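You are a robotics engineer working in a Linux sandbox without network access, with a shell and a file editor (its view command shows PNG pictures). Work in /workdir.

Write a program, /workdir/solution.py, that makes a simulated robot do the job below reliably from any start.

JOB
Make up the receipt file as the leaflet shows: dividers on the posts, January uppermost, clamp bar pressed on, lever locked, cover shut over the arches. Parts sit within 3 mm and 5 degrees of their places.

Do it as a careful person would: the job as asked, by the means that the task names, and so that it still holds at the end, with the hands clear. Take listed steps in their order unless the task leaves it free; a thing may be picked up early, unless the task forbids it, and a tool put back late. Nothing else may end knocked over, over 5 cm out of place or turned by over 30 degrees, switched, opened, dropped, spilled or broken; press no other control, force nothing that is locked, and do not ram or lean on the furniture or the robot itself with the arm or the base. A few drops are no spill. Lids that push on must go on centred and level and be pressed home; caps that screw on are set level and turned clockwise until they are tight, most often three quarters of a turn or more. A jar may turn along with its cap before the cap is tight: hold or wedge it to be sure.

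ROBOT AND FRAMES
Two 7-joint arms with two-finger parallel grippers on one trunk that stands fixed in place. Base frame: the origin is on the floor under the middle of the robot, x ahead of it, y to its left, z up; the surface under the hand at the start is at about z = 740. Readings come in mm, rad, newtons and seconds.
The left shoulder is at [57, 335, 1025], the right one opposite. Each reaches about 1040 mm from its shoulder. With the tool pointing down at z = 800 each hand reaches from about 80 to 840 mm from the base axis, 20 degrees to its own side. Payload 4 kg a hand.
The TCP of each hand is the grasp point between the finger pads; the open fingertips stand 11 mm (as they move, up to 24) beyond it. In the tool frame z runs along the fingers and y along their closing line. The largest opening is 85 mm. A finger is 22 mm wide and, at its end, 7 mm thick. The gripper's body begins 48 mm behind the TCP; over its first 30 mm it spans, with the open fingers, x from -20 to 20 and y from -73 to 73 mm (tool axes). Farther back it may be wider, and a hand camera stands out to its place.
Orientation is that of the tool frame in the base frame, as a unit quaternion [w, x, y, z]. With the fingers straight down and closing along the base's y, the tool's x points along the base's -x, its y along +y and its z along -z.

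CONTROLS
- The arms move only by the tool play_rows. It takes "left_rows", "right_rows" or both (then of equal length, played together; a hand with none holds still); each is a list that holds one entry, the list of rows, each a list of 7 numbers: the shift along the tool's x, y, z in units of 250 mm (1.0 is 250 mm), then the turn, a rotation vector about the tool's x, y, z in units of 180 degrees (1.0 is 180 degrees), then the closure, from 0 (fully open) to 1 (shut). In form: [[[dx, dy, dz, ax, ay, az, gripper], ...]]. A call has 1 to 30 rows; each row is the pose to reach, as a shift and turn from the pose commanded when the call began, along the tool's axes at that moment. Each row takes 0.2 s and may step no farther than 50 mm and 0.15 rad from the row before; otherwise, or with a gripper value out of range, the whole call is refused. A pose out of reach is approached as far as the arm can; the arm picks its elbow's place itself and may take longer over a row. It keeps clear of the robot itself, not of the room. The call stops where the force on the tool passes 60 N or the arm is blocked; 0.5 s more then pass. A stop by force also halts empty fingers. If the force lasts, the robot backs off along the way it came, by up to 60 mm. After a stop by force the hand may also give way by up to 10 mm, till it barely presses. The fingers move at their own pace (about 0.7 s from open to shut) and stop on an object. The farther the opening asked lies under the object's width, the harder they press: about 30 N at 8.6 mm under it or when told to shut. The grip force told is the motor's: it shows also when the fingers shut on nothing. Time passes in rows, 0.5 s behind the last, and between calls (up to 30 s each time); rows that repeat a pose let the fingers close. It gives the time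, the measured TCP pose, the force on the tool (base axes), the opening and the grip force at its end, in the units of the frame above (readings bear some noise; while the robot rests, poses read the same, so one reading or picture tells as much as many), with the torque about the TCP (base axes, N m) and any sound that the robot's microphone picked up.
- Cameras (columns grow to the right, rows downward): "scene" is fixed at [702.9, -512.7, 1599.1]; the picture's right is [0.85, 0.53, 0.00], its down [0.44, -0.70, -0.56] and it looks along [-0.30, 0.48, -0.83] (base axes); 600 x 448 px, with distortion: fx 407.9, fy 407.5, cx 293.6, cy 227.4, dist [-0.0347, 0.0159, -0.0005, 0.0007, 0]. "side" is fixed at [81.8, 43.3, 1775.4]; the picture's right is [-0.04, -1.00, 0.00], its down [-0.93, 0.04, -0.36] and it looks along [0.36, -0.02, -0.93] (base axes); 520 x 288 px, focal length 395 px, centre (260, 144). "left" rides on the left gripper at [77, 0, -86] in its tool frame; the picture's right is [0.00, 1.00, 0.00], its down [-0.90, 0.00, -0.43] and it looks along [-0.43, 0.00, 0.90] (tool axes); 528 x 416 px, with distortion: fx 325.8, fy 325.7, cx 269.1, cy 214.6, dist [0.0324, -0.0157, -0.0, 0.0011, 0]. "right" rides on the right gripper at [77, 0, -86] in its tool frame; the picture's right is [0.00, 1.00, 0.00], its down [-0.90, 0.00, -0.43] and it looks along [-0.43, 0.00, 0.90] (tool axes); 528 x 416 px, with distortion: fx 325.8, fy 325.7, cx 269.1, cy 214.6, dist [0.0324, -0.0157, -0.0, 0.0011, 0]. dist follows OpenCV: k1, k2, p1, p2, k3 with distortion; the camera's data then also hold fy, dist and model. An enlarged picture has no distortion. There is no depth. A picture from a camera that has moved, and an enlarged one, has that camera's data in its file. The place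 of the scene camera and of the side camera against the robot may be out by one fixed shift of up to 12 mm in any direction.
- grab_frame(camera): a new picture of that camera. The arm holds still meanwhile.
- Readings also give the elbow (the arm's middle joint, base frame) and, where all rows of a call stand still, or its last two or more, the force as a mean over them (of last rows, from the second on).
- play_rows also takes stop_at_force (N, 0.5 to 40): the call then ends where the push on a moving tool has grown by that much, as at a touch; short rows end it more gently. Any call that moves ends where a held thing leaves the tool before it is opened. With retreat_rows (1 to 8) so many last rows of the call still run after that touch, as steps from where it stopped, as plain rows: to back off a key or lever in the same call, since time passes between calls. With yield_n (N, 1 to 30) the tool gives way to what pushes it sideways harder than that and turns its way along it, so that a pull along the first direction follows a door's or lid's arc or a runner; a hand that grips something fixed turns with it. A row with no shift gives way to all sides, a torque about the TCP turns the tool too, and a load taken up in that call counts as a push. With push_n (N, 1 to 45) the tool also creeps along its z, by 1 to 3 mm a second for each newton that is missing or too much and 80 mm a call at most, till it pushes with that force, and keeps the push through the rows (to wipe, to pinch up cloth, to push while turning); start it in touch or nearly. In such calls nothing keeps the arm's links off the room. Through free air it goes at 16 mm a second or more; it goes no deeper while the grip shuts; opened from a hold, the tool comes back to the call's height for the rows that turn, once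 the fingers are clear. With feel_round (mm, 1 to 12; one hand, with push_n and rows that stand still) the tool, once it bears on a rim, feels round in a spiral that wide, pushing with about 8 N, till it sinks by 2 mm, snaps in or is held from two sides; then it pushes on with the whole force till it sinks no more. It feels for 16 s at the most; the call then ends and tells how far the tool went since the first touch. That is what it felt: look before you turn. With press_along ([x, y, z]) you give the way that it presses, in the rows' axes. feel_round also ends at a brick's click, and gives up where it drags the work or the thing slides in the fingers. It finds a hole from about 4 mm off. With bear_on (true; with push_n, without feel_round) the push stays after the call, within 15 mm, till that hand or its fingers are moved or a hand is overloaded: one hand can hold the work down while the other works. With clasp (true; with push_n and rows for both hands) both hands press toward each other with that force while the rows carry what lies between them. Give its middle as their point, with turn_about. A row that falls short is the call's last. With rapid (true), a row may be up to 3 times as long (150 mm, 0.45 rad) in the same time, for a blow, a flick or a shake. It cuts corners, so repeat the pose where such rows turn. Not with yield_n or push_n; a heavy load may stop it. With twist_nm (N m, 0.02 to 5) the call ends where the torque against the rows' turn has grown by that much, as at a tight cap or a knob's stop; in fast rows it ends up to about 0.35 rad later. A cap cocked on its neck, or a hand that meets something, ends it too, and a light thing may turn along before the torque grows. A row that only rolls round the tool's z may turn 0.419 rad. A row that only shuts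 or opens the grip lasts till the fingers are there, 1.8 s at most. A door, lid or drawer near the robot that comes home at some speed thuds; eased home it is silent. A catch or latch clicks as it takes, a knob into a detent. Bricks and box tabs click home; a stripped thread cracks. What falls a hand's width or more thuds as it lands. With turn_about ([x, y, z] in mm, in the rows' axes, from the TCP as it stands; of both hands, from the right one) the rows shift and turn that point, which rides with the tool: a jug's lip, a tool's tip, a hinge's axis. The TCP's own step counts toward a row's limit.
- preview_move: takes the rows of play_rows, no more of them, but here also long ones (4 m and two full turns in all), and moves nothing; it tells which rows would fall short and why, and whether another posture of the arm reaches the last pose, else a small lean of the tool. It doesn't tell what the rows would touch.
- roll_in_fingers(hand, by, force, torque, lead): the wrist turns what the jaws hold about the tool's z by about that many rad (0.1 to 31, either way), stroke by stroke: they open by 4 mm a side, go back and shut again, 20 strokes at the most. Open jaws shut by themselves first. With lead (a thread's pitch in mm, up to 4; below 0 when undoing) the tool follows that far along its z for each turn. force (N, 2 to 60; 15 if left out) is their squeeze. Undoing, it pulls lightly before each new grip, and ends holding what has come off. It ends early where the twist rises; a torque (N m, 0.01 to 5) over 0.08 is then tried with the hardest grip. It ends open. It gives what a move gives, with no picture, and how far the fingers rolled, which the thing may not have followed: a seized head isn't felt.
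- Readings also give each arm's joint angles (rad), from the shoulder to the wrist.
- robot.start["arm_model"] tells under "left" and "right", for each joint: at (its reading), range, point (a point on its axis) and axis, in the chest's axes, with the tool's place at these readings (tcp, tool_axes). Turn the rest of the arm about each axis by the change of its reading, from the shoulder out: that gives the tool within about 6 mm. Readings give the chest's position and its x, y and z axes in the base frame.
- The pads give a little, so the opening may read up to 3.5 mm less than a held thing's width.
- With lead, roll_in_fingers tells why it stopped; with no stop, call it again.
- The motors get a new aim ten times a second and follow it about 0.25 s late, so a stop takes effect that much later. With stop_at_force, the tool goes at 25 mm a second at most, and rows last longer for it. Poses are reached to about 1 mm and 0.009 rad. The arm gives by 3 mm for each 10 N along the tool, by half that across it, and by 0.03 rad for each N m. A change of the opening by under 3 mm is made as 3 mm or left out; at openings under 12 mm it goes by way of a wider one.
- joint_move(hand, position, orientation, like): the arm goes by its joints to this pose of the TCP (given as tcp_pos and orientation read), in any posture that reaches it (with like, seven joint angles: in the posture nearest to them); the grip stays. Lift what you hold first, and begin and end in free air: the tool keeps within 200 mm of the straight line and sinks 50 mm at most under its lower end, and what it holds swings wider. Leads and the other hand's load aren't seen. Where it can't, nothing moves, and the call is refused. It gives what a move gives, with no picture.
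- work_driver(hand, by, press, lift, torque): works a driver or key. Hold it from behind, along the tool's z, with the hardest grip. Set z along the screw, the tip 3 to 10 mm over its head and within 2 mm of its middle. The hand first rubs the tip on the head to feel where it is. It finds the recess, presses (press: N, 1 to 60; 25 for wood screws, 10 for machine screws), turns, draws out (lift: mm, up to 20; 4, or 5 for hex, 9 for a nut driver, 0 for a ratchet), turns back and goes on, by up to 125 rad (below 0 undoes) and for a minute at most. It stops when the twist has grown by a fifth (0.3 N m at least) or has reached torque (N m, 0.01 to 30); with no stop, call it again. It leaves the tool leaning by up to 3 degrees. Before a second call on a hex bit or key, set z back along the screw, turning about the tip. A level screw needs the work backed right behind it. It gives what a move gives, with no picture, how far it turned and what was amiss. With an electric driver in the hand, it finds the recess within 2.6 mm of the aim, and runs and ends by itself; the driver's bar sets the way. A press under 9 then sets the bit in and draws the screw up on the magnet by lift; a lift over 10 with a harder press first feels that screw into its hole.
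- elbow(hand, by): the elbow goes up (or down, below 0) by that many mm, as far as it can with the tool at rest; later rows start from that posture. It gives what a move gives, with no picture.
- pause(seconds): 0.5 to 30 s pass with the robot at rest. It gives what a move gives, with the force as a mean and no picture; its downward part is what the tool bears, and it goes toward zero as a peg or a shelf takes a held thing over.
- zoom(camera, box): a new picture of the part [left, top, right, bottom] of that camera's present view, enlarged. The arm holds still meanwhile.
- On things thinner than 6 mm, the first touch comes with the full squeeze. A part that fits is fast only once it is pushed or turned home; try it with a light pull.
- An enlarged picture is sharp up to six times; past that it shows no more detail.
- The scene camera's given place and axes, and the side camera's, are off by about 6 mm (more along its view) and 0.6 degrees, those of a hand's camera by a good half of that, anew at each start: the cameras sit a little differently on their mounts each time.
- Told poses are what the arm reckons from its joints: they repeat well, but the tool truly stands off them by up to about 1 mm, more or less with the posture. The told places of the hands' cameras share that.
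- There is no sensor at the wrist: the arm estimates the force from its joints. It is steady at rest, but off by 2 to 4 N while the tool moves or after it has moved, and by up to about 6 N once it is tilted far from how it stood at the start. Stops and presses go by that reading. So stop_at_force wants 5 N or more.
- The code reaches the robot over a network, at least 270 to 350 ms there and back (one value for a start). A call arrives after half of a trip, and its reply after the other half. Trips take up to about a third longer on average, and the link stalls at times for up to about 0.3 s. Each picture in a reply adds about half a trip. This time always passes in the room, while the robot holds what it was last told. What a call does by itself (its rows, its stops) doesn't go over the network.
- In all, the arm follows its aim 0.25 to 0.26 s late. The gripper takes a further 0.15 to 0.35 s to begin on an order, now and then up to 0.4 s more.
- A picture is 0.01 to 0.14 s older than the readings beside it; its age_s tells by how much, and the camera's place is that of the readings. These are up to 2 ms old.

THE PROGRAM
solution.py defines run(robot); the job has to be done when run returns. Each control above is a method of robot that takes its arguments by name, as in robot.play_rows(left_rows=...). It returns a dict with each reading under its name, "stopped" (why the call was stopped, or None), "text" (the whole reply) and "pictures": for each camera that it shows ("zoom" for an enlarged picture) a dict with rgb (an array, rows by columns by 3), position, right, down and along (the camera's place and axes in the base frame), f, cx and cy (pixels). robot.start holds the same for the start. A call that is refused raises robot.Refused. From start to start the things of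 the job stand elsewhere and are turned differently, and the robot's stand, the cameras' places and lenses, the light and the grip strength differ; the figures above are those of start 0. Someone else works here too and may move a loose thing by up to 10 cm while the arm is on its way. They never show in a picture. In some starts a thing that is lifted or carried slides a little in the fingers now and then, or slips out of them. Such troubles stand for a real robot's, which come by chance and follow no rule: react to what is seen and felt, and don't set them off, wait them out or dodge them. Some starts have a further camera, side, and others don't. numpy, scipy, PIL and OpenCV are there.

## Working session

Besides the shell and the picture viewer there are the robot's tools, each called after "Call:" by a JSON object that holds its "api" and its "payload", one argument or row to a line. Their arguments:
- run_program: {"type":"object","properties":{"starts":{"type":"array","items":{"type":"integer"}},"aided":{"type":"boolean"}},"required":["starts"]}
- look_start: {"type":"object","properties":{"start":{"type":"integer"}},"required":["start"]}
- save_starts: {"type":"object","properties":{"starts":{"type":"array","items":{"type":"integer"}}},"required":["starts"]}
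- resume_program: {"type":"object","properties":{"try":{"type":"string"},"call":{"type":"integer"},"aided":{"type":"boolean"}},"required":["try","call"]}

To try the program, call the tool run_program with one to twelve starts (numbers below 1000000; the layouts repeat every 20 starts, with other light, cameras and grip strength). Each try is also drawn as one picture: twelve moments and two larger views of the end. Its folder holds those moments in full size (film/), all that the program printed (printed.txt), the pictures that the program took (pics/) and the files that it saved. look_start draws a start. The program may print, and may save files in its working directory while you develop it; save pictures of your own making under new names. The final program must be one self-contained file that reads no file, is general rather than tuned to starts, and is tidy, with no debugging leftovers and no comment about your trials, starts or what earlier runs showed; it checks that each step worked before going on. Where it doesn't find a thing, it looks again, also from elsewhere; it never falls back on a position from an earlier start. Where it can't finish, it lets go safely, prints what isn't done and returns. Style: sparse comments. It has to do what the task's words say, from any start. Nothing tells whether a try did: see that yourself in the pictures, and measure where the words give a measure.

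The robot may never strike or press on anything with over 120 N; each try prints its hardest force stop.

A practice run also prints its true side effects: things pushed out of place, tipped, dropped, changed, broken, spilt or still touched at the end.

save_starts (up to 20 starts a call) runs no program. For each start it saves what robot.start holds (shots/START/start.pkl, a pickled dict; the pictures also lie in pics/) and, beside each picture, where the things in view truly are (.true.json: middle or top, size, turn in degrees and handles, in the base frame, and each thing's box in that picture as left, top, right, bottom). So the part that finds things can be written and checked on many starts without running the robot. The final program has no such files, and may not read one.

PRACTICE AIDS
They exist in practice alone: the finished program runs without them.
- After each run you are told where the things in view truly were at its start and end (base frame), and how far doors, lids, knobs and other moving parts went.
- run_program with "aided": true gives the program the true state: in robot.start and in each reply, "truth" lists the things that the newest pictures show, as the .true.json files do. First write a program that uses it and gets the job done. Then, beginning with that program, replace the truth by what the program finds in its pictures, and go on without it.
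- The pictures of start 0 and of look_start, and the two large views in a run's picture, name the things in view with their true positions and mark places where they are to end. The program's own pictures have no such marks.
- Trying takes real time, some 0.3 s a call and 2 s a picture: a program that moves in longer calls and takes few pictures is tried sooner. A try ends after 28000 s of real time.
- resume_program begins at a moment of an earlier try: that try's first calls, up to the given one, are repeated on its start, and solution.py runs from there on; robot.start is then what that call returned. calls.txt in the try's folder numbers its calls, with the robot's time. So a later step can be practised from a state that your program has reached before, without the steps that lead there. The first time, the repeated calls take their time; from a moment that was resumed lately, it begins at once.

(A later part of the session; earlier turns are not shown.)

View /workdir/tmp/m.png

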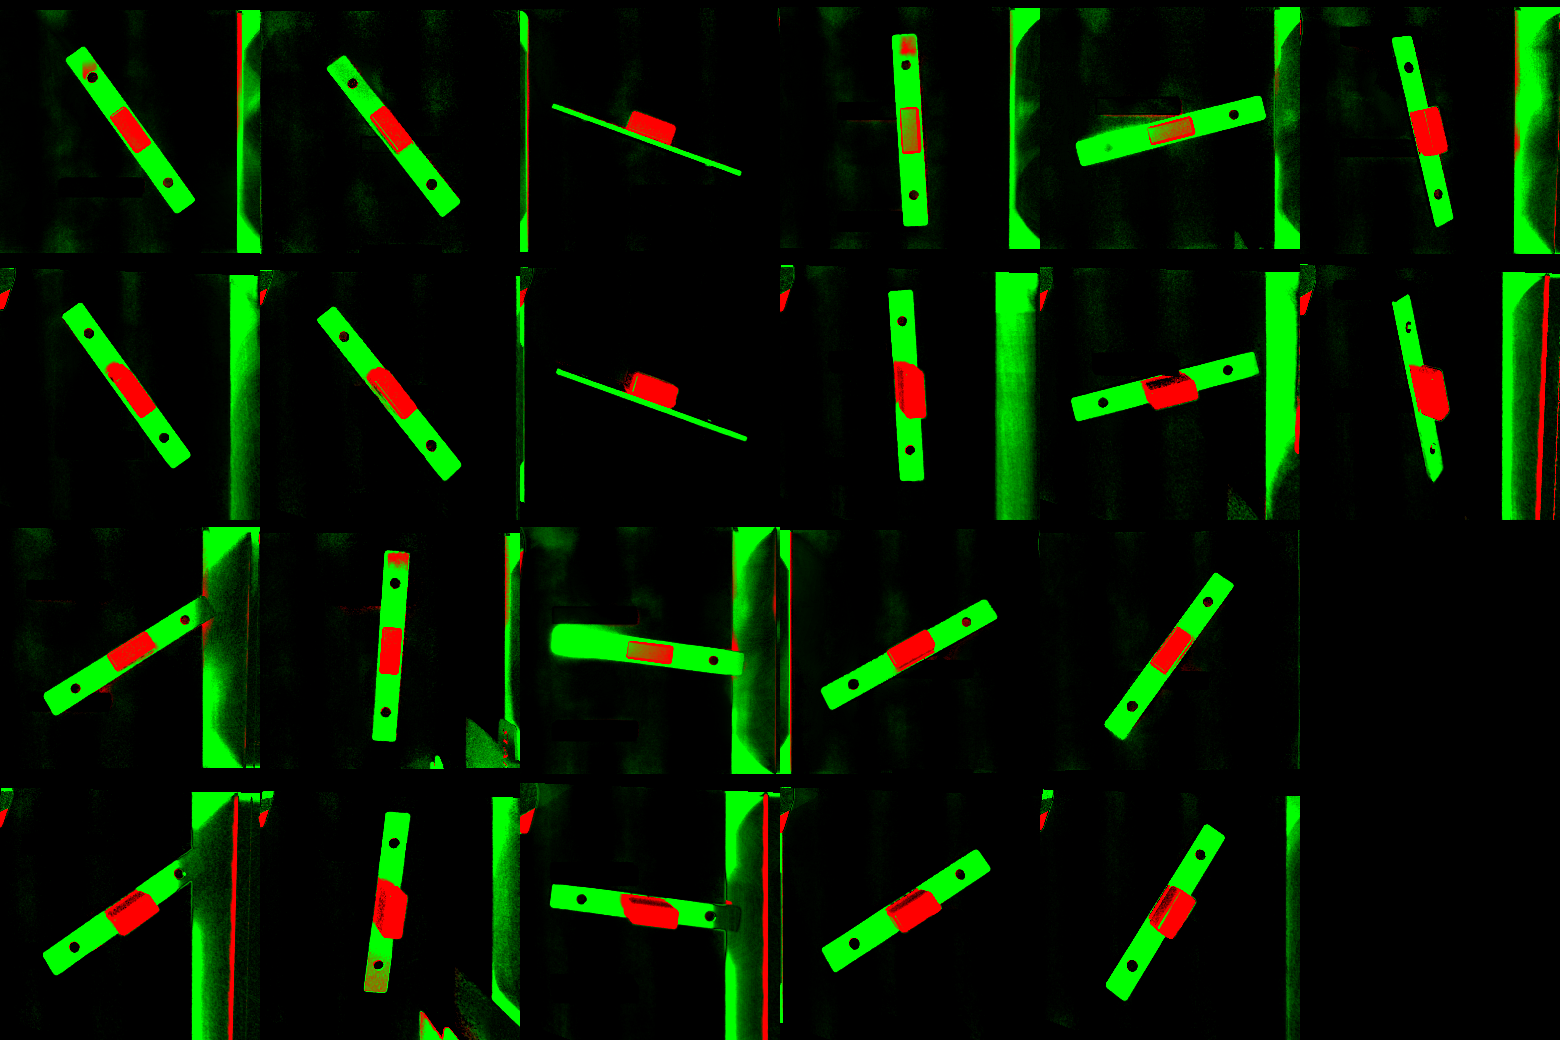

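```bash
cd /workdir && ls && cat src/a_base.py
```

```text
an1.py
an2.py
an3.py
build.sh
cal1.py
cal2.py
cal3.py
d1.py
d10.py
d11.py
d2.py
d3.py
d4.py
d5.py
d6.py
d7.py
d8.py
d9.py
dev.py
e1.py
e2.py
e3.py
e4.py
e5.py
kin.py
lib.py
mk.sh
mont.py
off.py
ortho.py
pics
runs
shots
solution.py
src
start0
swiv.py
t1.py
t2.py
t3.py
t4.py
t5.py
t6.py
t7.py
tmp
"""Make up the receipt file: dividers on the posts, clamp bar, lever, cover.

Lengths are in mm. The file's frame has its origin between the posts on the inside of the back board,
x across the file (away from the robot), y toward the front board and z up.
"""
import cv2
import numpy as np
from scipy.ndimage import gaussian_filter1d
from scipy.optimize import least_squares, minimize
from scipy.spatial.transform import Rotation

X, Y, Z = np.eye(3)
CAMERA_AT, CAMERA_TILT = np.array([77.0, 0.0, -86.0]), 25.5
FULL_OPENING, FINGERTIP = 85.0, 23.5
PAD_FLANK = np.array([11.0, 46.5, -9.5])

FILE_Z = 750.0
FILE_HALF, FILE_ENDS, HINGES = 92.4, (-226.2, 408.2), (56.0, 127.0)
BOARD = (-102.0, 268.0, -248.0, 432.0)
FINGER_HOLE = np.array([-57.8, 90.7, 0.0])
POST_X, POST_TOP, PLATE, RACK_TOP = 40.0, 48.6, 2.0, 146.0
SHEET_HALF, SHEET_MARGIN, SHEET_LENGTH = 74.0, 11.0, 210.0
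BAR_PLATE, BAR_BLOCK = np.array([59.0, 7.5, 3.0]), np.array([14.0, 6.0, 16.0])

# June first, so that January lies uppermost; hues in degrees
DIVIDERS = {"purple": 268, "blue": 214, "green": 122, "pink": 338, "orange": 23, "yellow": 48}

LEFT_POSTURE = (-0.33, 0.7, -1.2, 1.8, 0.6, 0.9, 0.4)
RIGHT_POSTURE = (-0.15, 1.0, -1.1, 1.6, 0.5, 0.7, 0.8)


class Failed(Exception):
    pass


# ---------------------------------------------------------------- geometry

def unit(v):
    v = np.asarray(v, float)
    return v / np.linalg.norm(v, axis=-1, keepdims=True)


def turn(axis, degrees):
    return Rotation.from_rotvec(unit(axis) * np.radians(degrees)).as_matrix()


def rotvec(R):
    return Rotation.from_matrix(R).as_rotvec()


class Pose:
    def __init__(self, p=(0, 0, 0), R=np.eye(3)):
        self.p, self.R = np.array(p, float), np.array(R, float)

    def __matmul__(self, other):
        if isinstance(other, Pose):
            return Pose(self @ other.p, self.R @ other.R)
        return np.asarray(other, float) @ self.R.T + self.p

    def __add__(self, shift):
        return Pose(self.p + shift, self.R)

    def inv(self):
        return Pose(-self.R.T @ self.p, self.R.T)

    def ahead(self, distance):
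        return self + distance * self.R[:, 2]

    def yaw(self):
        return np.degrees(np.arctan2(self.R[1, 0], self.R[0, 0]))


def tool_axes(along, camera_side):
    z = unit(along)
    x = unit(camera_side - z * (z @ camera_side))
    return np.column_stack([x, np.cross(z, x), z])


def view_pose(eye, along, camera_side):
    """The tool pose that puts the hand's camera at eye, looking along the given direction."""
    R = tool_axes(along, np.asarray(camera_side, float)) @ turn(Y, CAMERA_TILT)
    return Pose(eye - R @ CAMERA_AT, R)


# ---------------------------------------------------------------- arms

class Kinematics:
    def __init__(self, start, side):
        model = start["arm_model"][side]
        chest = Pose(start["chest position"], np.transpose(start["chest axes"]))
        self.zero, self.limits = np.array(model["at"]), np.array(model["range"])
        self.points, self.axes = chest @ model["point"], unit(model["axis"]) @ chest.R.T
        self.tool = chest @ Pose(model["tcp"], Rotation.from_matrix(np.transpose(model["tool_axes"])).as_matrix())

    def forward(self, q):
        link, points, axes = Pose(), [], []
        turns = Rotation.from_rotvec(self.axes * (q - self.zero)[:, None]).as_matrix()
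        for point, axis, R in zip(self.points, self.axes, turns):
            points.append(link @ point)
            axes.append(link.R @ axis)
            link = link @ Pose(point - R @ point, R)
        return link @ self.tool, np.array(points), np.array(axes)

    def solve(self, goal, seed):
        """Joint angles for a pose, near the seed and away from the joints' ends."""
        seed = np.array(seed, float)
        low, high = self.limits.T
        q = seed.copy()
        for step in range(45):
            tool, points, axes = self.forward(q)
            error = np.r_[(goal.p - tool.p) / 300, rotvec(goal.R @ tool.R.T)]
            J = np.r_[np.cross(axes, tool.p - points).T / 300, axes.T]
            inverse = J.T @ np.linalg.inv(J @ J.T + 1e-3 * np.eye(6))
            change = inverse @ error
            if step < 30:
                wish = 0.3 * (np.exp((low - q) / 0.3) - np.exp((q - high) / 0.3)) + 0.05 * (seed - q)
                change += (np.eye(7) - inverse @ J) @ wish
            q = np.clip(q + change / max(1, np.abs(change).max() / 0.4), low + 0.03, high - 0.03)
        return q


class Hand:
    """One arm with its gripper and camera; `aim` is the commanded pose and `pose` the measured one."""

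    def __init__(self, robot, side):
        self.robot, self.side = robot, side
        self.kinematics = Kinematics(robot.start, side)
        self.mount_error, self.white = np.zeros(6), np.ones(3, np.float32)
        self.read(robot.start)
        self.aim, self.opening = self.pose, FULL_OPENING

    def read(self, reply):
        w, x, y, z = reply[self.side + "_orientation"]
        self.pose = Pose(reply[self.side + "_tcp_pos"], Rotation.from_quat([x, y, z, w]).as_matrix())
        self.force = np.array(reply[self.side + "_force"])
        self.width = reply[self.side + "_width"]
        self.joints = np.array(reply[self.side + "_joint angles"])
        self.reply = reply

    def play(self, poses, **options):
        """Runs through the poses, one a row; tells whether the call was stopped."""
        for first in range(0, len(poses), 30):
            part = poses[first:first + 30]
            steps = [self.aim.inv() @ pose for pose in part]
            closure = 1 - self.opening / FULL_OPENING
            rows = [[*map(float, s.p / 250), *map(float, rotvec(s.R) / np.pi), closure] for s in steps]
            self.read(self.robot.play_rows(**{self.side + "_rows": [rows]}, **options))
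            self.aim = part[-1]
            off = self.aim.inv() @ self.pose
            fell_short = np.linalg.norm(off.p) > 4 + 0.5 * np.linalg.norm(self.force) or np.linalg.norm(rotvec(off.R)) > 0.06
            if self.reply["stopped"] or fell_short:
                self.aim = self.pose
                return True
        return False

    def move(self, *goals, step=40.0, step_turn=0.13, **options):
        poses, last = [], self.aim
        for goal in goals:
            swing = rotvec(last.R.T @ goal.R)
            n = int(max(np.linalg.norm(goal.p - last.p) / step, np.linalg.norm(swing) / step_turn)) + 1
            poses += [Pose(last.p + (goal.p - last.p) * k, last.R @ Rotation.from_rotvec(swing * k).as_matrix())
                      for k in np.arange(1, n + 1) / n]
            last = goal
        return self.play(poses + [last], **options)

    def settle(self, goal, points=((0, 0, 0),), within=0.5, tries=4):
        """Corrects the pose until the given points of the tool's frame are measured at their goal."""
        for _ in range(tries):
            if np.linalg.norm(self.pose @ points - goal @ points, axis=1).max() < within:
                break
            self.aim = self.pose
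            self.move(goal, step=15)

    def jump(self, goal, posture):
        x, y, z, w = Rotation.from_matrix(goal.R).as_quat().tolist()
        like = self.kinematics.solve(goal, posture).tolist()
        self.read(self.robot.joint_move(hand=self.side, position=goal.p.tolist(), orientation=[w, x, y, z], like=like))
        self.aim = self.pose if self.reply["stopped"] else goal

    def grip(self, opening):
        self.opening = float(opening)
        self.play([self.aim] * 3)

    def look(self):
        return View(self.robot.grab_frame(camera=self.side)["pictures"][self.side], self)

    def zoom(self, view, point, times):
        """An enlarged picture around a point; the hand stands as it did for the given view."""
        size = np.array(view.rgb.shape[1::-1])
        half = size / times / 2
        middle = np.clip(view.project(point), half, size - half)
        box = np.r_[middle - half, middle + half].round().astype(int).tolist()
        return View(self.robot.zoom(camera=self.side, box=box)["pictures"]["zoom"], self)


# ---------------------------------------------------------------- pictures

class View:
    """A picture from a hand's camera, with the camera's place corrected by the hand's mount error."""

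    def __init__(self, picture, hand):
        self.rgb, self.hand = np.asarray(picture["rgb"], np.float32), hand
        self.told = Pose(picture["position"], np.column_stack([picture[k] for k in ("right", "down", "along")]))
        self.focal = np.array([picture["f"], picture.get("fy", picture["f"])])
        self.centre = np.array([picture["cx"], picture["cy"]])
        self.distortion = np.array(picture.get("dist", np.zeros(5)), float)

    @property
    def tool(self):
        return self.told @ Pose(CAMERA_AT, turn(Y, -CAMERA_TILT) @ turn(Z, 90)).inv()

    @property
    def camera(self):
        error = self.hand.mount_error
        return self.told @ Pose(error[:3], Rotation.from_rotvec(np.radians(error[3:])).as_matrix())

    def project(self, points):
        local = self.camera.inv() @ points
        depth = np.maximum(local[..., 2], 1e-3)
        x, y = np.clip(local[..., 0] / depth, -1.2, 1.2), np.clip(local[..., 1] / depth, -1.2, 1.2)
        k1, k2, p1, p2, k3 = self.distortion
        r2 = x * x + y * y
        radial = 1 + r2 * (k1 + r2 * (k2 + r2 * k3))
        u = x * radial + 2 * p1 * x * y + p2 * (r2 + 2 * x * x)
        v = y * radial + 2 * p2 * x * y + p1 * (r2 + 2 * y * y)
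        return np.stack([u, v], -1) * self.focal + self.centre

    def sample(self, points):
        """Colours seen at the points; NaN outside the picture."""
        at = (self.project(points) - 0.5).astype(np.float32).reshape(len(points), -1, 2)
        colours = cv2.remap(self.rgb, at[..., 0], at[..., 1], cv2.INTER_LINEAR, borderValue=(np.nan,) * 3)
        return colours.reshape(np.shape(points)) / self.hand.white

    def sight(self, points):
        """Directions toward the points in the camera's own axes, which no later correction changes."""
        return unit(self.camera.inv() @ points)

    def hit(self, sights, plane):
        """Where lines of sight meet the plane z = 0 of a frame, in that frame."""
        camera = plane.inv() @ self.camera
        rays = sights @ camera.R.T
        return camera.p - rays * (camera.p[2] / rays[..., 2:])

    def pixel(self, point):
        return np.linalg.norm(point - self.camera.p) / self.focal[0]


def chroma(colours):
    return colours / (colours.sum(-1, keepdims=True) + 10)


def warmth(colours):
    c = chroma(colours)
    return c[..., 0] - c[..., 2]


def grid(frame, xs, ys):
    return frame @ np.stack(np.broadcast_arrays(xs[None, :], ys[:, None], 0.0), -1)


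def profiles(view, frame, points, normal, reach):
    """Colours along the normal through each point of a frame's plane, in steps of half a pixel."""
    step = view.pixel(frame @ points.mean(0)) / 2
    t = np.arange(-reach - 9 * step, reach + 9 * step, step)
    sideways = np.linspace(-1.5, 1.5, 5)[:, None] * np.cross(Z, normal)
    return t, view.sample(frame @ (points[:, None, None] + t[:, None, None] * normal + sideways)).mean(2)


def peaks(t, strength, choice=None):
    """Index and refined place of the highest value in each row, away from the row's ends."""
    strength = np.nan_to_num(strength)
    rows = np.arange(len(strength))
    k = np.nan_to_num(strength if choice is None else choice)[:, 8:-8].argmax(1) + 8
    before, at, after = (strength[rows, k + d] for d in (-1, 0, 1))
    shift = np.clip(0.5 * (before - after) / np.minimum(before - 2 * at + after, -1e-9), -1.5, 1.5)
    return rows, k, t[k] + shift * (t[1] - t[0])


class Edge:
    """Points seen on a straight edge that lies at a known offset along a normal in some frame."""

    def __init__(self, view, frame, points, normal, found, good):
        self.view, self.normal, self.offset = view, normal, points[0] @ normal
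        self.sights = view.sight(frame @ (points + found[:, None] * normal))[good]

    def misses(self, frame):
        return self.view.hit(self.sights, frame) @ self.normal - self.offset


def line(a, b, spacing):
    a, b = np.array([*a, 0.0]), np.array([*b, 0.0])
    return np.linspace(a, b, int(np.linalg.norm(b - a) / spacing) + 1)


def moved(frame, change):
    return Pose(frame.p + change[:3], turn(Z, change[3]) @ frame.R)
```

```bash
cd /workdir && cat src/b_see.py
```

```text
def spot_file(views):
    """Rough place of the file: the best match of its outline on the wooden board in a plan view."""
    cell = 4.0
    xs, ys = np.arange(120, 880, cell), np.arange(-640, 640, cell)
    seen = np.array([warmth(view.sample(grid(Pose([0, 0, FILE_Z]), xs, ys))) for view in views])
    wood = np.nan_to_num(np.clip((seen - 0.09) / 0.06, -1, 1)).sum(0) / np.maximum(np.isfinite(seen).sum(0), 1)
    best = (-np.inf, None)
    us, vs = np.arange(-170, 340, cell), np.arange(-300, 490, cell)
    for yaw in np.arange(-10, 10.1, 2):
        x, y, _ = np.moveaxis(grid(Pose(R=turn(Z, -yaw)), us, vs), -1, 0)

        def within(x0, x1, y0, y1, margin=0):
            return (x > x0 - margin) & (x < x1 + margin) & (y > y0 - margin) & (y < y1 + margin)

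        pattern = 2.0 * within(*BOARD) - within(*BOARD, margin=25)
        pattern[within(-FILE_HALF, FILE_HALF, *FILE_ENDS)] = -1
        pattern[within(110, 400, -20, 500)] = 0
        score = cv2.matchTemplate(wood.astype(np.float32), pattern.astype(np.float32), cv2.TM_CCORR) / np.abs(pattern).sum()
        row, column = np.unravel_index(score.argmax(), score.shape)
        if score[row, column] > best[0]:
            best = score[row, column], Pose([xs[column] - us[0], ys[row] - vs[0], FILE_Z], turn(Z, yaw))
    return best[1] if best[0] > 0.3 else None


def file_edges(view, frame, reach):
    """The cover's outline against the wood, where the view has the cover's side of it."""
    (y0, y1), half = FILE_ENDS, FILE_HALF
    edges = []
    for points, normal in ((line((-half, y0 + 8), (-half, y1 - 8), 5), -X), (line((half, y0 + 8), (half, y1 - 8), 5), X),
                           (line((8 - half, y0), (half - 8, y0), 4), -Y), (line((8 - half, y1), (half - 8, y1), 4), Y)):
        points = points[np.isfinite(view.sample(frame @ points)[:, 0])]
        if len(points) < 6 or (frame.inv() @ view.camera.p - points[0]) @ normal > 0:
            continue
        t, colours = profiles(view, frame, points, normal, reach)
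        warm = warmth(colours)
        rows, k, found = peaks(t, gaussian_filter1d(warm, 2, axis=1, order=1))
        inner, outer = warm[rows, k - 7], warm[rows, k + 7]
        good = (outer - inner > 0.12) & (outer - inner < 0.42) & (np.abs(inner + 0.05) < 0.13) & (colours[rows, k - 7].sum(1) > 90)
        if good.sum() >= 6:
            edges.append(Edge(view, frame, points, normal, found, good))
    return edges


class FingerHole:
    """The hole in the spine, through which the wood shows."""

    def __init__(self, view, frame):
        steps = np.arange(-24, 24.1, 0.5)
        points = grid(frame + frame.R @ FINGER_HOLE, steps, steps)
        warm = np.nan_to_num(warmth(view.sample(points)))
        wood = np.clip((warm - np.median(warm) - 0.08) / 0.1, 0, 1)
        self.found = 250 < wood.sum() / 4 < 620
        self.view, self.sight = view, view.sight(np.tensordot(wood, points) / max(wood.sum(), 1))

    def misses(self, frame):
        return np.full(10, (self.view.hit(self.sight, frame) - FINGER_HOLE)[1])


def fit_frame(frame, edges, spread):
    """Shifts and turns a frame onto edges; spread is how far it may be out in x, y, z and yaw."""
    def misses(change):
        return np.concatenate([edge.misses(moved(frame, change)) for edge in edges] + [change / spread])

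    return moved(frame, least_squares(misses, np.zeros(4), loss="cauchy", f_scale=0.4).x)


class Pad:
    """The grey flank of an open finger's pad, which the hand's camera always has in sight."""

    def __init__(self, view, side):
        self.view = view
        self.frame = view.tool @ Pose(PAD_FLANK * [1, side, 1], np.column_stack([side * Y, Z, side * X]))
        cell = 0.25
        xs, ys = np.arange(-18, 18.1, cell), np.arange(-36, 36.1, cell)
        colours = np.nan_to_num(view.sample(grid(self.frame, xs, ys)))
        light = cv2.GaussianBlur(np.log(colours.sum(-1) + 20), (0, 0), 1.5)
        along, across = np.clip(np.gradient(light), -0.08, 0.08).astype(np.float32)
        sides, tip = np.zeros((2, 151, 23), np.float32)
        sides[:, 0], sides[:110, -1], tip[-1] = 1, -1, 1
        score = cv2.matchTemplate(across, sides, cv2.TM_CCORR) + cv2.matchTemplate(np.abs(along), 3 * tip, cv2.TM_CCORR)
        row, column = np.unravel_index(score.argmax(), score.shape)
        self.sight = view.sight(self.frame @ [xs[column + 11], ys[row + 75], 0])
        self.colour = colours[row + 15:row + 125, column + 5:column + 18].mean((0, 1))

    def misses(self):
        return self.view.hit(self.sight, self.frame)[:2]


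def balance_white(view):
    grey = sum(Pad(view, side).colour for side in (-1, 1))
    view.hand.white = view.hand.white * grey / grey.mean()


def calibrate(frame, views, hands):
    """Fits the file's place together with the mount errors of the hands' cameras."""
    spread = np.tile([4, 4, 4, 0.35, 0.35, 0.35], len(hands))
    pads = [Pad(view, side) for view in views for side in (-1, 1)]

    def place(values):
        for hand, error in zip(hands, values[3:].reshape(-1, 6)):
            hand.mount_error = error
        return moved(frame, np.insert(values[:3], 2, 0))

    def misses(values):
        trial = place(values)
        return np.concatenate([edge.misses(trial) * 3 / len(edge.sights) ** 0.5 for edge in edges]
                              + [pad.misses() for pad in pads] + [values[3:] / spread])

    for reach in (9.0, 4.0, 2.0):
        edges = [edge for view in views for edge in file_edges(view, frame, reach)]
        if len(edges) < 6:
            return None
        guess = np.r_[np.zeros(3), np.ravel([hand.mount_error for hand in hands])]
        frame = place(least_squares(misses, guess, loss="soft_l1", f_scale=0.5, x_scale="jac").x)
    return frame if np.median(np.abs(np.concatenate([edge.misses(frame) for edge in edges]))) < 0.6 else None


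def follow_file(view, frame):
    """The file's place after a small shift, or None where it is not there."""
    for reach in (8.0, 2.5):
        edges, hole = file_edges(view, frame, reach), FingerHole(view, frame)
        if not hole.found or sum(abs(edge.normal[0]) * len(edge.sights) for edge in edges) < 30:
            return None
        frame = fit_frame(frame, edges + [hole], np.array([50, 50, 0.01, 20]))
    return frame if np.median(np.abs(np.concatenate([edge.misses(frame) for edge in edges]))) < 0.6 else None


def hue_match(colours, name, least):
    """True where a colour has the hue of the named divider and at least the given saturation."""
    h, s, v = np.moveaxis(cv2.cvtColor(np.nan_to_num(colours).reshape(1, -1, 3).astype(np.float32) / 255, cv2.COLOR_RGB2HSV)[0], -1, 0)
    off = np.abs((h[:, None] - np.array(list(DIVIDERS.values())) + 180) % 360 - 180)
    match = (off.argmin(1) == list(DIVIDERS).index(name)) & (off.min(1) < 28) & (s > least) & (v > 0.1)
    return match.reshape(colours.shape[:-1])


def fit_sheet(view, frame, name, reach=9.0):
    """The pose of a divider (origin between its holes, on its face) from its punched end."""
    inside = view.sample(grid(frame, np.linspace(-55, 55, 20), np.linspace(-30, -10, 6)))
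    own = hue_match(inside, name, 0.25)
    if own.mean() < 0.5:
        return None
    colour = np.median(chroma(inside[own]), axis=0)
    half, margin = SHEET_HALF, SHEET_MARGIN
    for reach in (reach, 2.0):
        edges = []
        for points, normal in ((line((4 - half, margin), (half - 4, margin), 2.5), Y),
                               (line((-half, -50), (-half, margin - 4), 2.5), -X), (line((half, -50), (half, margin - 4), 2.5), X)):
            t, colours = profiles(view, frame, points, normal, reach)
            unlike = np.linalg.norm(chroma(colours) - colour, axis=-1)
            rise = gaussian_filter1d(unlike, 2, axis=1, order=1)
            rows, k, found = peaks(t, rise, rise * (np.roll(unlike, 6, axis=1) < 0.05))
            good = (unlike[rows, k - 7] < 0.05) & (unlike[rows, k + 7] - unlike[rows, k - 7] > 0.05)
            if good.sum() < 6:
                return None
            edges.append(Edge(view, frame, points, normal, found, good))
        frame = fit_frame(frame, edges, np.array([50, 50, 10, 20]))
    return frame if all(np.median(np.abs(edge.misses(frame))) < 0.5 for edge in edges) else None


def find_divider(view, rack, name):
    """A divider that stands in the rack: a frame at the punched end of its top edge, y along that edge."""
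    top = rack + RACK_TOP * Z
    cell, spacing = 0.4, 2.0
    xs, ys = np.arange(90, 280, cell), np.arange(-20, 500, spacing)
    colours = view.sample(grid(top, xs, ys))
    seen = np.isfinite(colours[..., 0])
    colours = gaussian_filter1d(np.nan_to_num(colours), 0.8, axis=0)
    tint = np.cos(np.radians(DIVIDERS[name] - np.array([0, 120, 240])))
    ridge = -gaussian_filter1d(colours @ tint, 0.9 / cell, axis=1, order=2, truncate=6) / np.median(colours[seen])
    ridge = np.maximum(ridge, 0) * hue_match(colours, name, 0.06)
    evidence = ((ridge / (ridge + 0.008) - 0.22) * seen).astype(np.float32)
    pattern = np.r_[np.full(int(170 / spacing), 1.0), np.full(int(24 / spacing), -2.0)].astype(np.float32)[:, None]
    best = (-np.inf,)
    for slope in np.arange(-0.06, 0.061, 0.003):
        shear = np.array([[1, slope * spacing / cell, 0], [0, 1, 0]])
        straight = cv2.warpAffine(evidence, shear, evidence.shape[::-1], flags=cv2.WARP_INVERSE_MAP | cv2.INTER_LINEAR)
        score = cv2.matchTemplate(straight, pattern, cv2.TM_CCORR)
        row, column = np.unravel_index(score.argmax(), score.shape)
        if score[row, column] > best[0]:
            end = row + int(170 / spacing) - 0.5
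            best = score[row, column], xs[column] + slope * end * spacing, ys[0] + end * spacing, slope
    score, x, y, slope = best
    find_divider.score = score
    return top @ Pose([x, y, 0], turn(Z, -np.degrees(slope)))


def fit_plate(view, bar, reach=7.0):
    """The pose of the clamp bar (origin under its middle) from its bright ends, seen from above against a divider."""
    length, width, thickness = BAR_PLATE
    frame = bar @ Pose(thickness * Z)
    for reach in (reach, 1.5):
        edges = []
        for end in (-1, 1):
            for points, normal in ((line((end * length, -5), (end * length, 5), 1), end * X),
                                   (line((end * 46, width), (end * 56, width), 1), Y), (line((end * 46, -width), (end * 56, -width), 1), -Y)):
                t, colours = profiles(view, frame, points, normal, reach)
                warm = warmth(colours)
                rows, k, found = peaks(t, gaussian_filter1d(warm, 2, axis=1, order=1))
                good = (warm[rows, k + 7] - warm[rows, k - 7] > 0.12) & (warm[rows, k - 7] < 0.15)
                if good.sum() >= 4:
                    edges.append(Edge(view, frame, points, normal, found, good))
        if len(edges) < 4:
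            return None
        frame = fit_frame(frame, edges, np.array([50, 50, 1, 20]))
    fit_plate.m = [np.median(edge.misses(frame)).round(2) for edge in edges]
    if len(edges) < 6 or any(abs(np.median(edge.misses(frame))) > 1 for edge in edges):
        return None
    return frame @ Pose(-thickness * Z)


def bar_evidence(view, frame, xs, ys):
    """How much each cell of a plan looks like the clamp bar's black block, and how much like its metal plate."""
    colours = view.sample(grid(frame, xs, ys))
    seen = np.isfinite(colours[..., 0])
    colours = np.clip(np.nan_to_num(colours), 0, 255)
    ground = cv2.medianBlur(colours.astype(np.uint8), 2 * int(24 / (xs[1] - xs[0])) + 1).astype(np.float32)
    light = colours.sum(-1) / (ground.sum(-1) + 10)
    plain = np.clip((0.14 - warmth(colours)) / 0.07, 0, 1) * seen
    dark = np.clip((0.72 - light) / 0.2, 0, 1)
    unlike = np.linalg.norm(chroma(colours) - chroma(ground), axis=-1) / 0.05 + np.maximum(light - 1.05, 0) / 0.3
    return (plain * dark).astype(np.float32), (plain * (1 - dark) * np.minimum(unlike, 1)).astype(np.float32)


def spot_bar(view, frame):
    """Rough place of the clamp bar: a black block with plate beyond both its ends. None where there is none."""
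    cell, frame = 1.5, frame + 12 * Z
    xs, ys = np.arange(-160, 400, cell), np.arange(-400, 400, cell)
    block, plate = bar_evidence(view, frame, xs, ys)
    steps = np.arange(-42, 43) * cell
    best = (0.75, None)
    for yaw in np.arange(0, 180, 7.5):
        u, v, _ = np.abs(np.moveaxis(grid(Pose(R=turn(Z, -yaw)), steps, steps), -1, 0))
        inside, around = (u < 13) & (v < 6), (u < 22) & (v < 16) & ((u > 17) | (v > 11))
        ends = (u > 18) & (u < 56) & (v < 9)
        score = (cv2.filter2D(block, -1, inside / inside.sum() - 1.5 * around / around.sum())
                 + 0.6 * cv2.filter2D(plate, -1, ends / ends.sum()))
        row, column = np.unravel_index(score.argmax(), score.shape)
        if score[row, column] > best[0]:
            best = score[row, column], frame @ Pose([xs[column], ys[row], -9], turn(Z, yaw))
    spot_bar.score = best[0]
    return best[1]


def fit_bar(views, bar):
    """The clamp bar's full pose (origin under the middle of its plate) from its outline in several views."""
    cell, steps = 0.6, np.arange(-78, 78, 0.6)
    frame = Pose(bar @ [0, 0, 8])
    plans = [(view.camera.p - frame.p, *bar_evidence(view, frame, steps, steps)) for view in views]
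    signs = np.array(np.meshgrid([-1, 1], [-1, 1], [0, 1])).reshape(3, -1).T
    plate = signs * BAR_PLATE
    block = np.where(signs == 0, BAR_PLATE[2], signs * BAR_BLOCK)

    def outline(eye, corners):
        flat = (eye + (corners - eye) * eye[2] / (eye - corners)[:, 2:])[:, :2]
        hull = cv2.convexHull(((flat - steps[0]) / cell * 16).astype(np.int32))
        return cv2.fillConvexPoly(np.zeros((len(steps),) * 2, np.uint8), hull, 255, cv2.LINE_AA, 4).astype(np.float32) / 255

    def place(values):
        x, y, z, yaw, pitch, roll = values
        return Pose([x, y, z], turn(Z, yaw) @ turn(Y, pitch) @ turn(X, roll)) @ Pose([0, 0, -9.5])

    def mismatch(values):
        pose, total = place(values), 0
        corners = pose @ plate
        # only the plate's uppermost face shows grey: the others mirror what the bar lies on
        axis = 1 + np.abs(pose.R[2, 1:]).argmax()
        face = corners[(signs[:, axis] > 0) == (pose.R[2, axis] > 0)]
        for eye, dark, metal in plans:
            black = outline(eye, pose @ block)
            total += np.vdot(black, 0.5 - dark) + 0.5 * np.vdot(outline(eye, face) * (1 - black), 0.4 - metal)
        return total * cell ** 2 / len(plans)

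    def descend(start, size, calls):
        simplex = np.vstack([start, start + size * np.diag([1, 1, 1.5, 1, 1.5, 3])])
        return minimize(mismatch, start, method="Nelder-Mead", options={"initial_simplex": simplex, "maxfev": calls})

    tries = [descend(np.array([0, 0, 0, bar.yaw(), 0, roll]), 4, 220) for roll in (-90, -35, 0, 35, 90)]
    best = descend(min(tries, key=lambda result: result.fun).x, 2, 300)
    fit_bar.score = best.fun, [round(t.fun) for t in tries]
    return frame @ place(best.x) if best.fun < LIMIT else None
```

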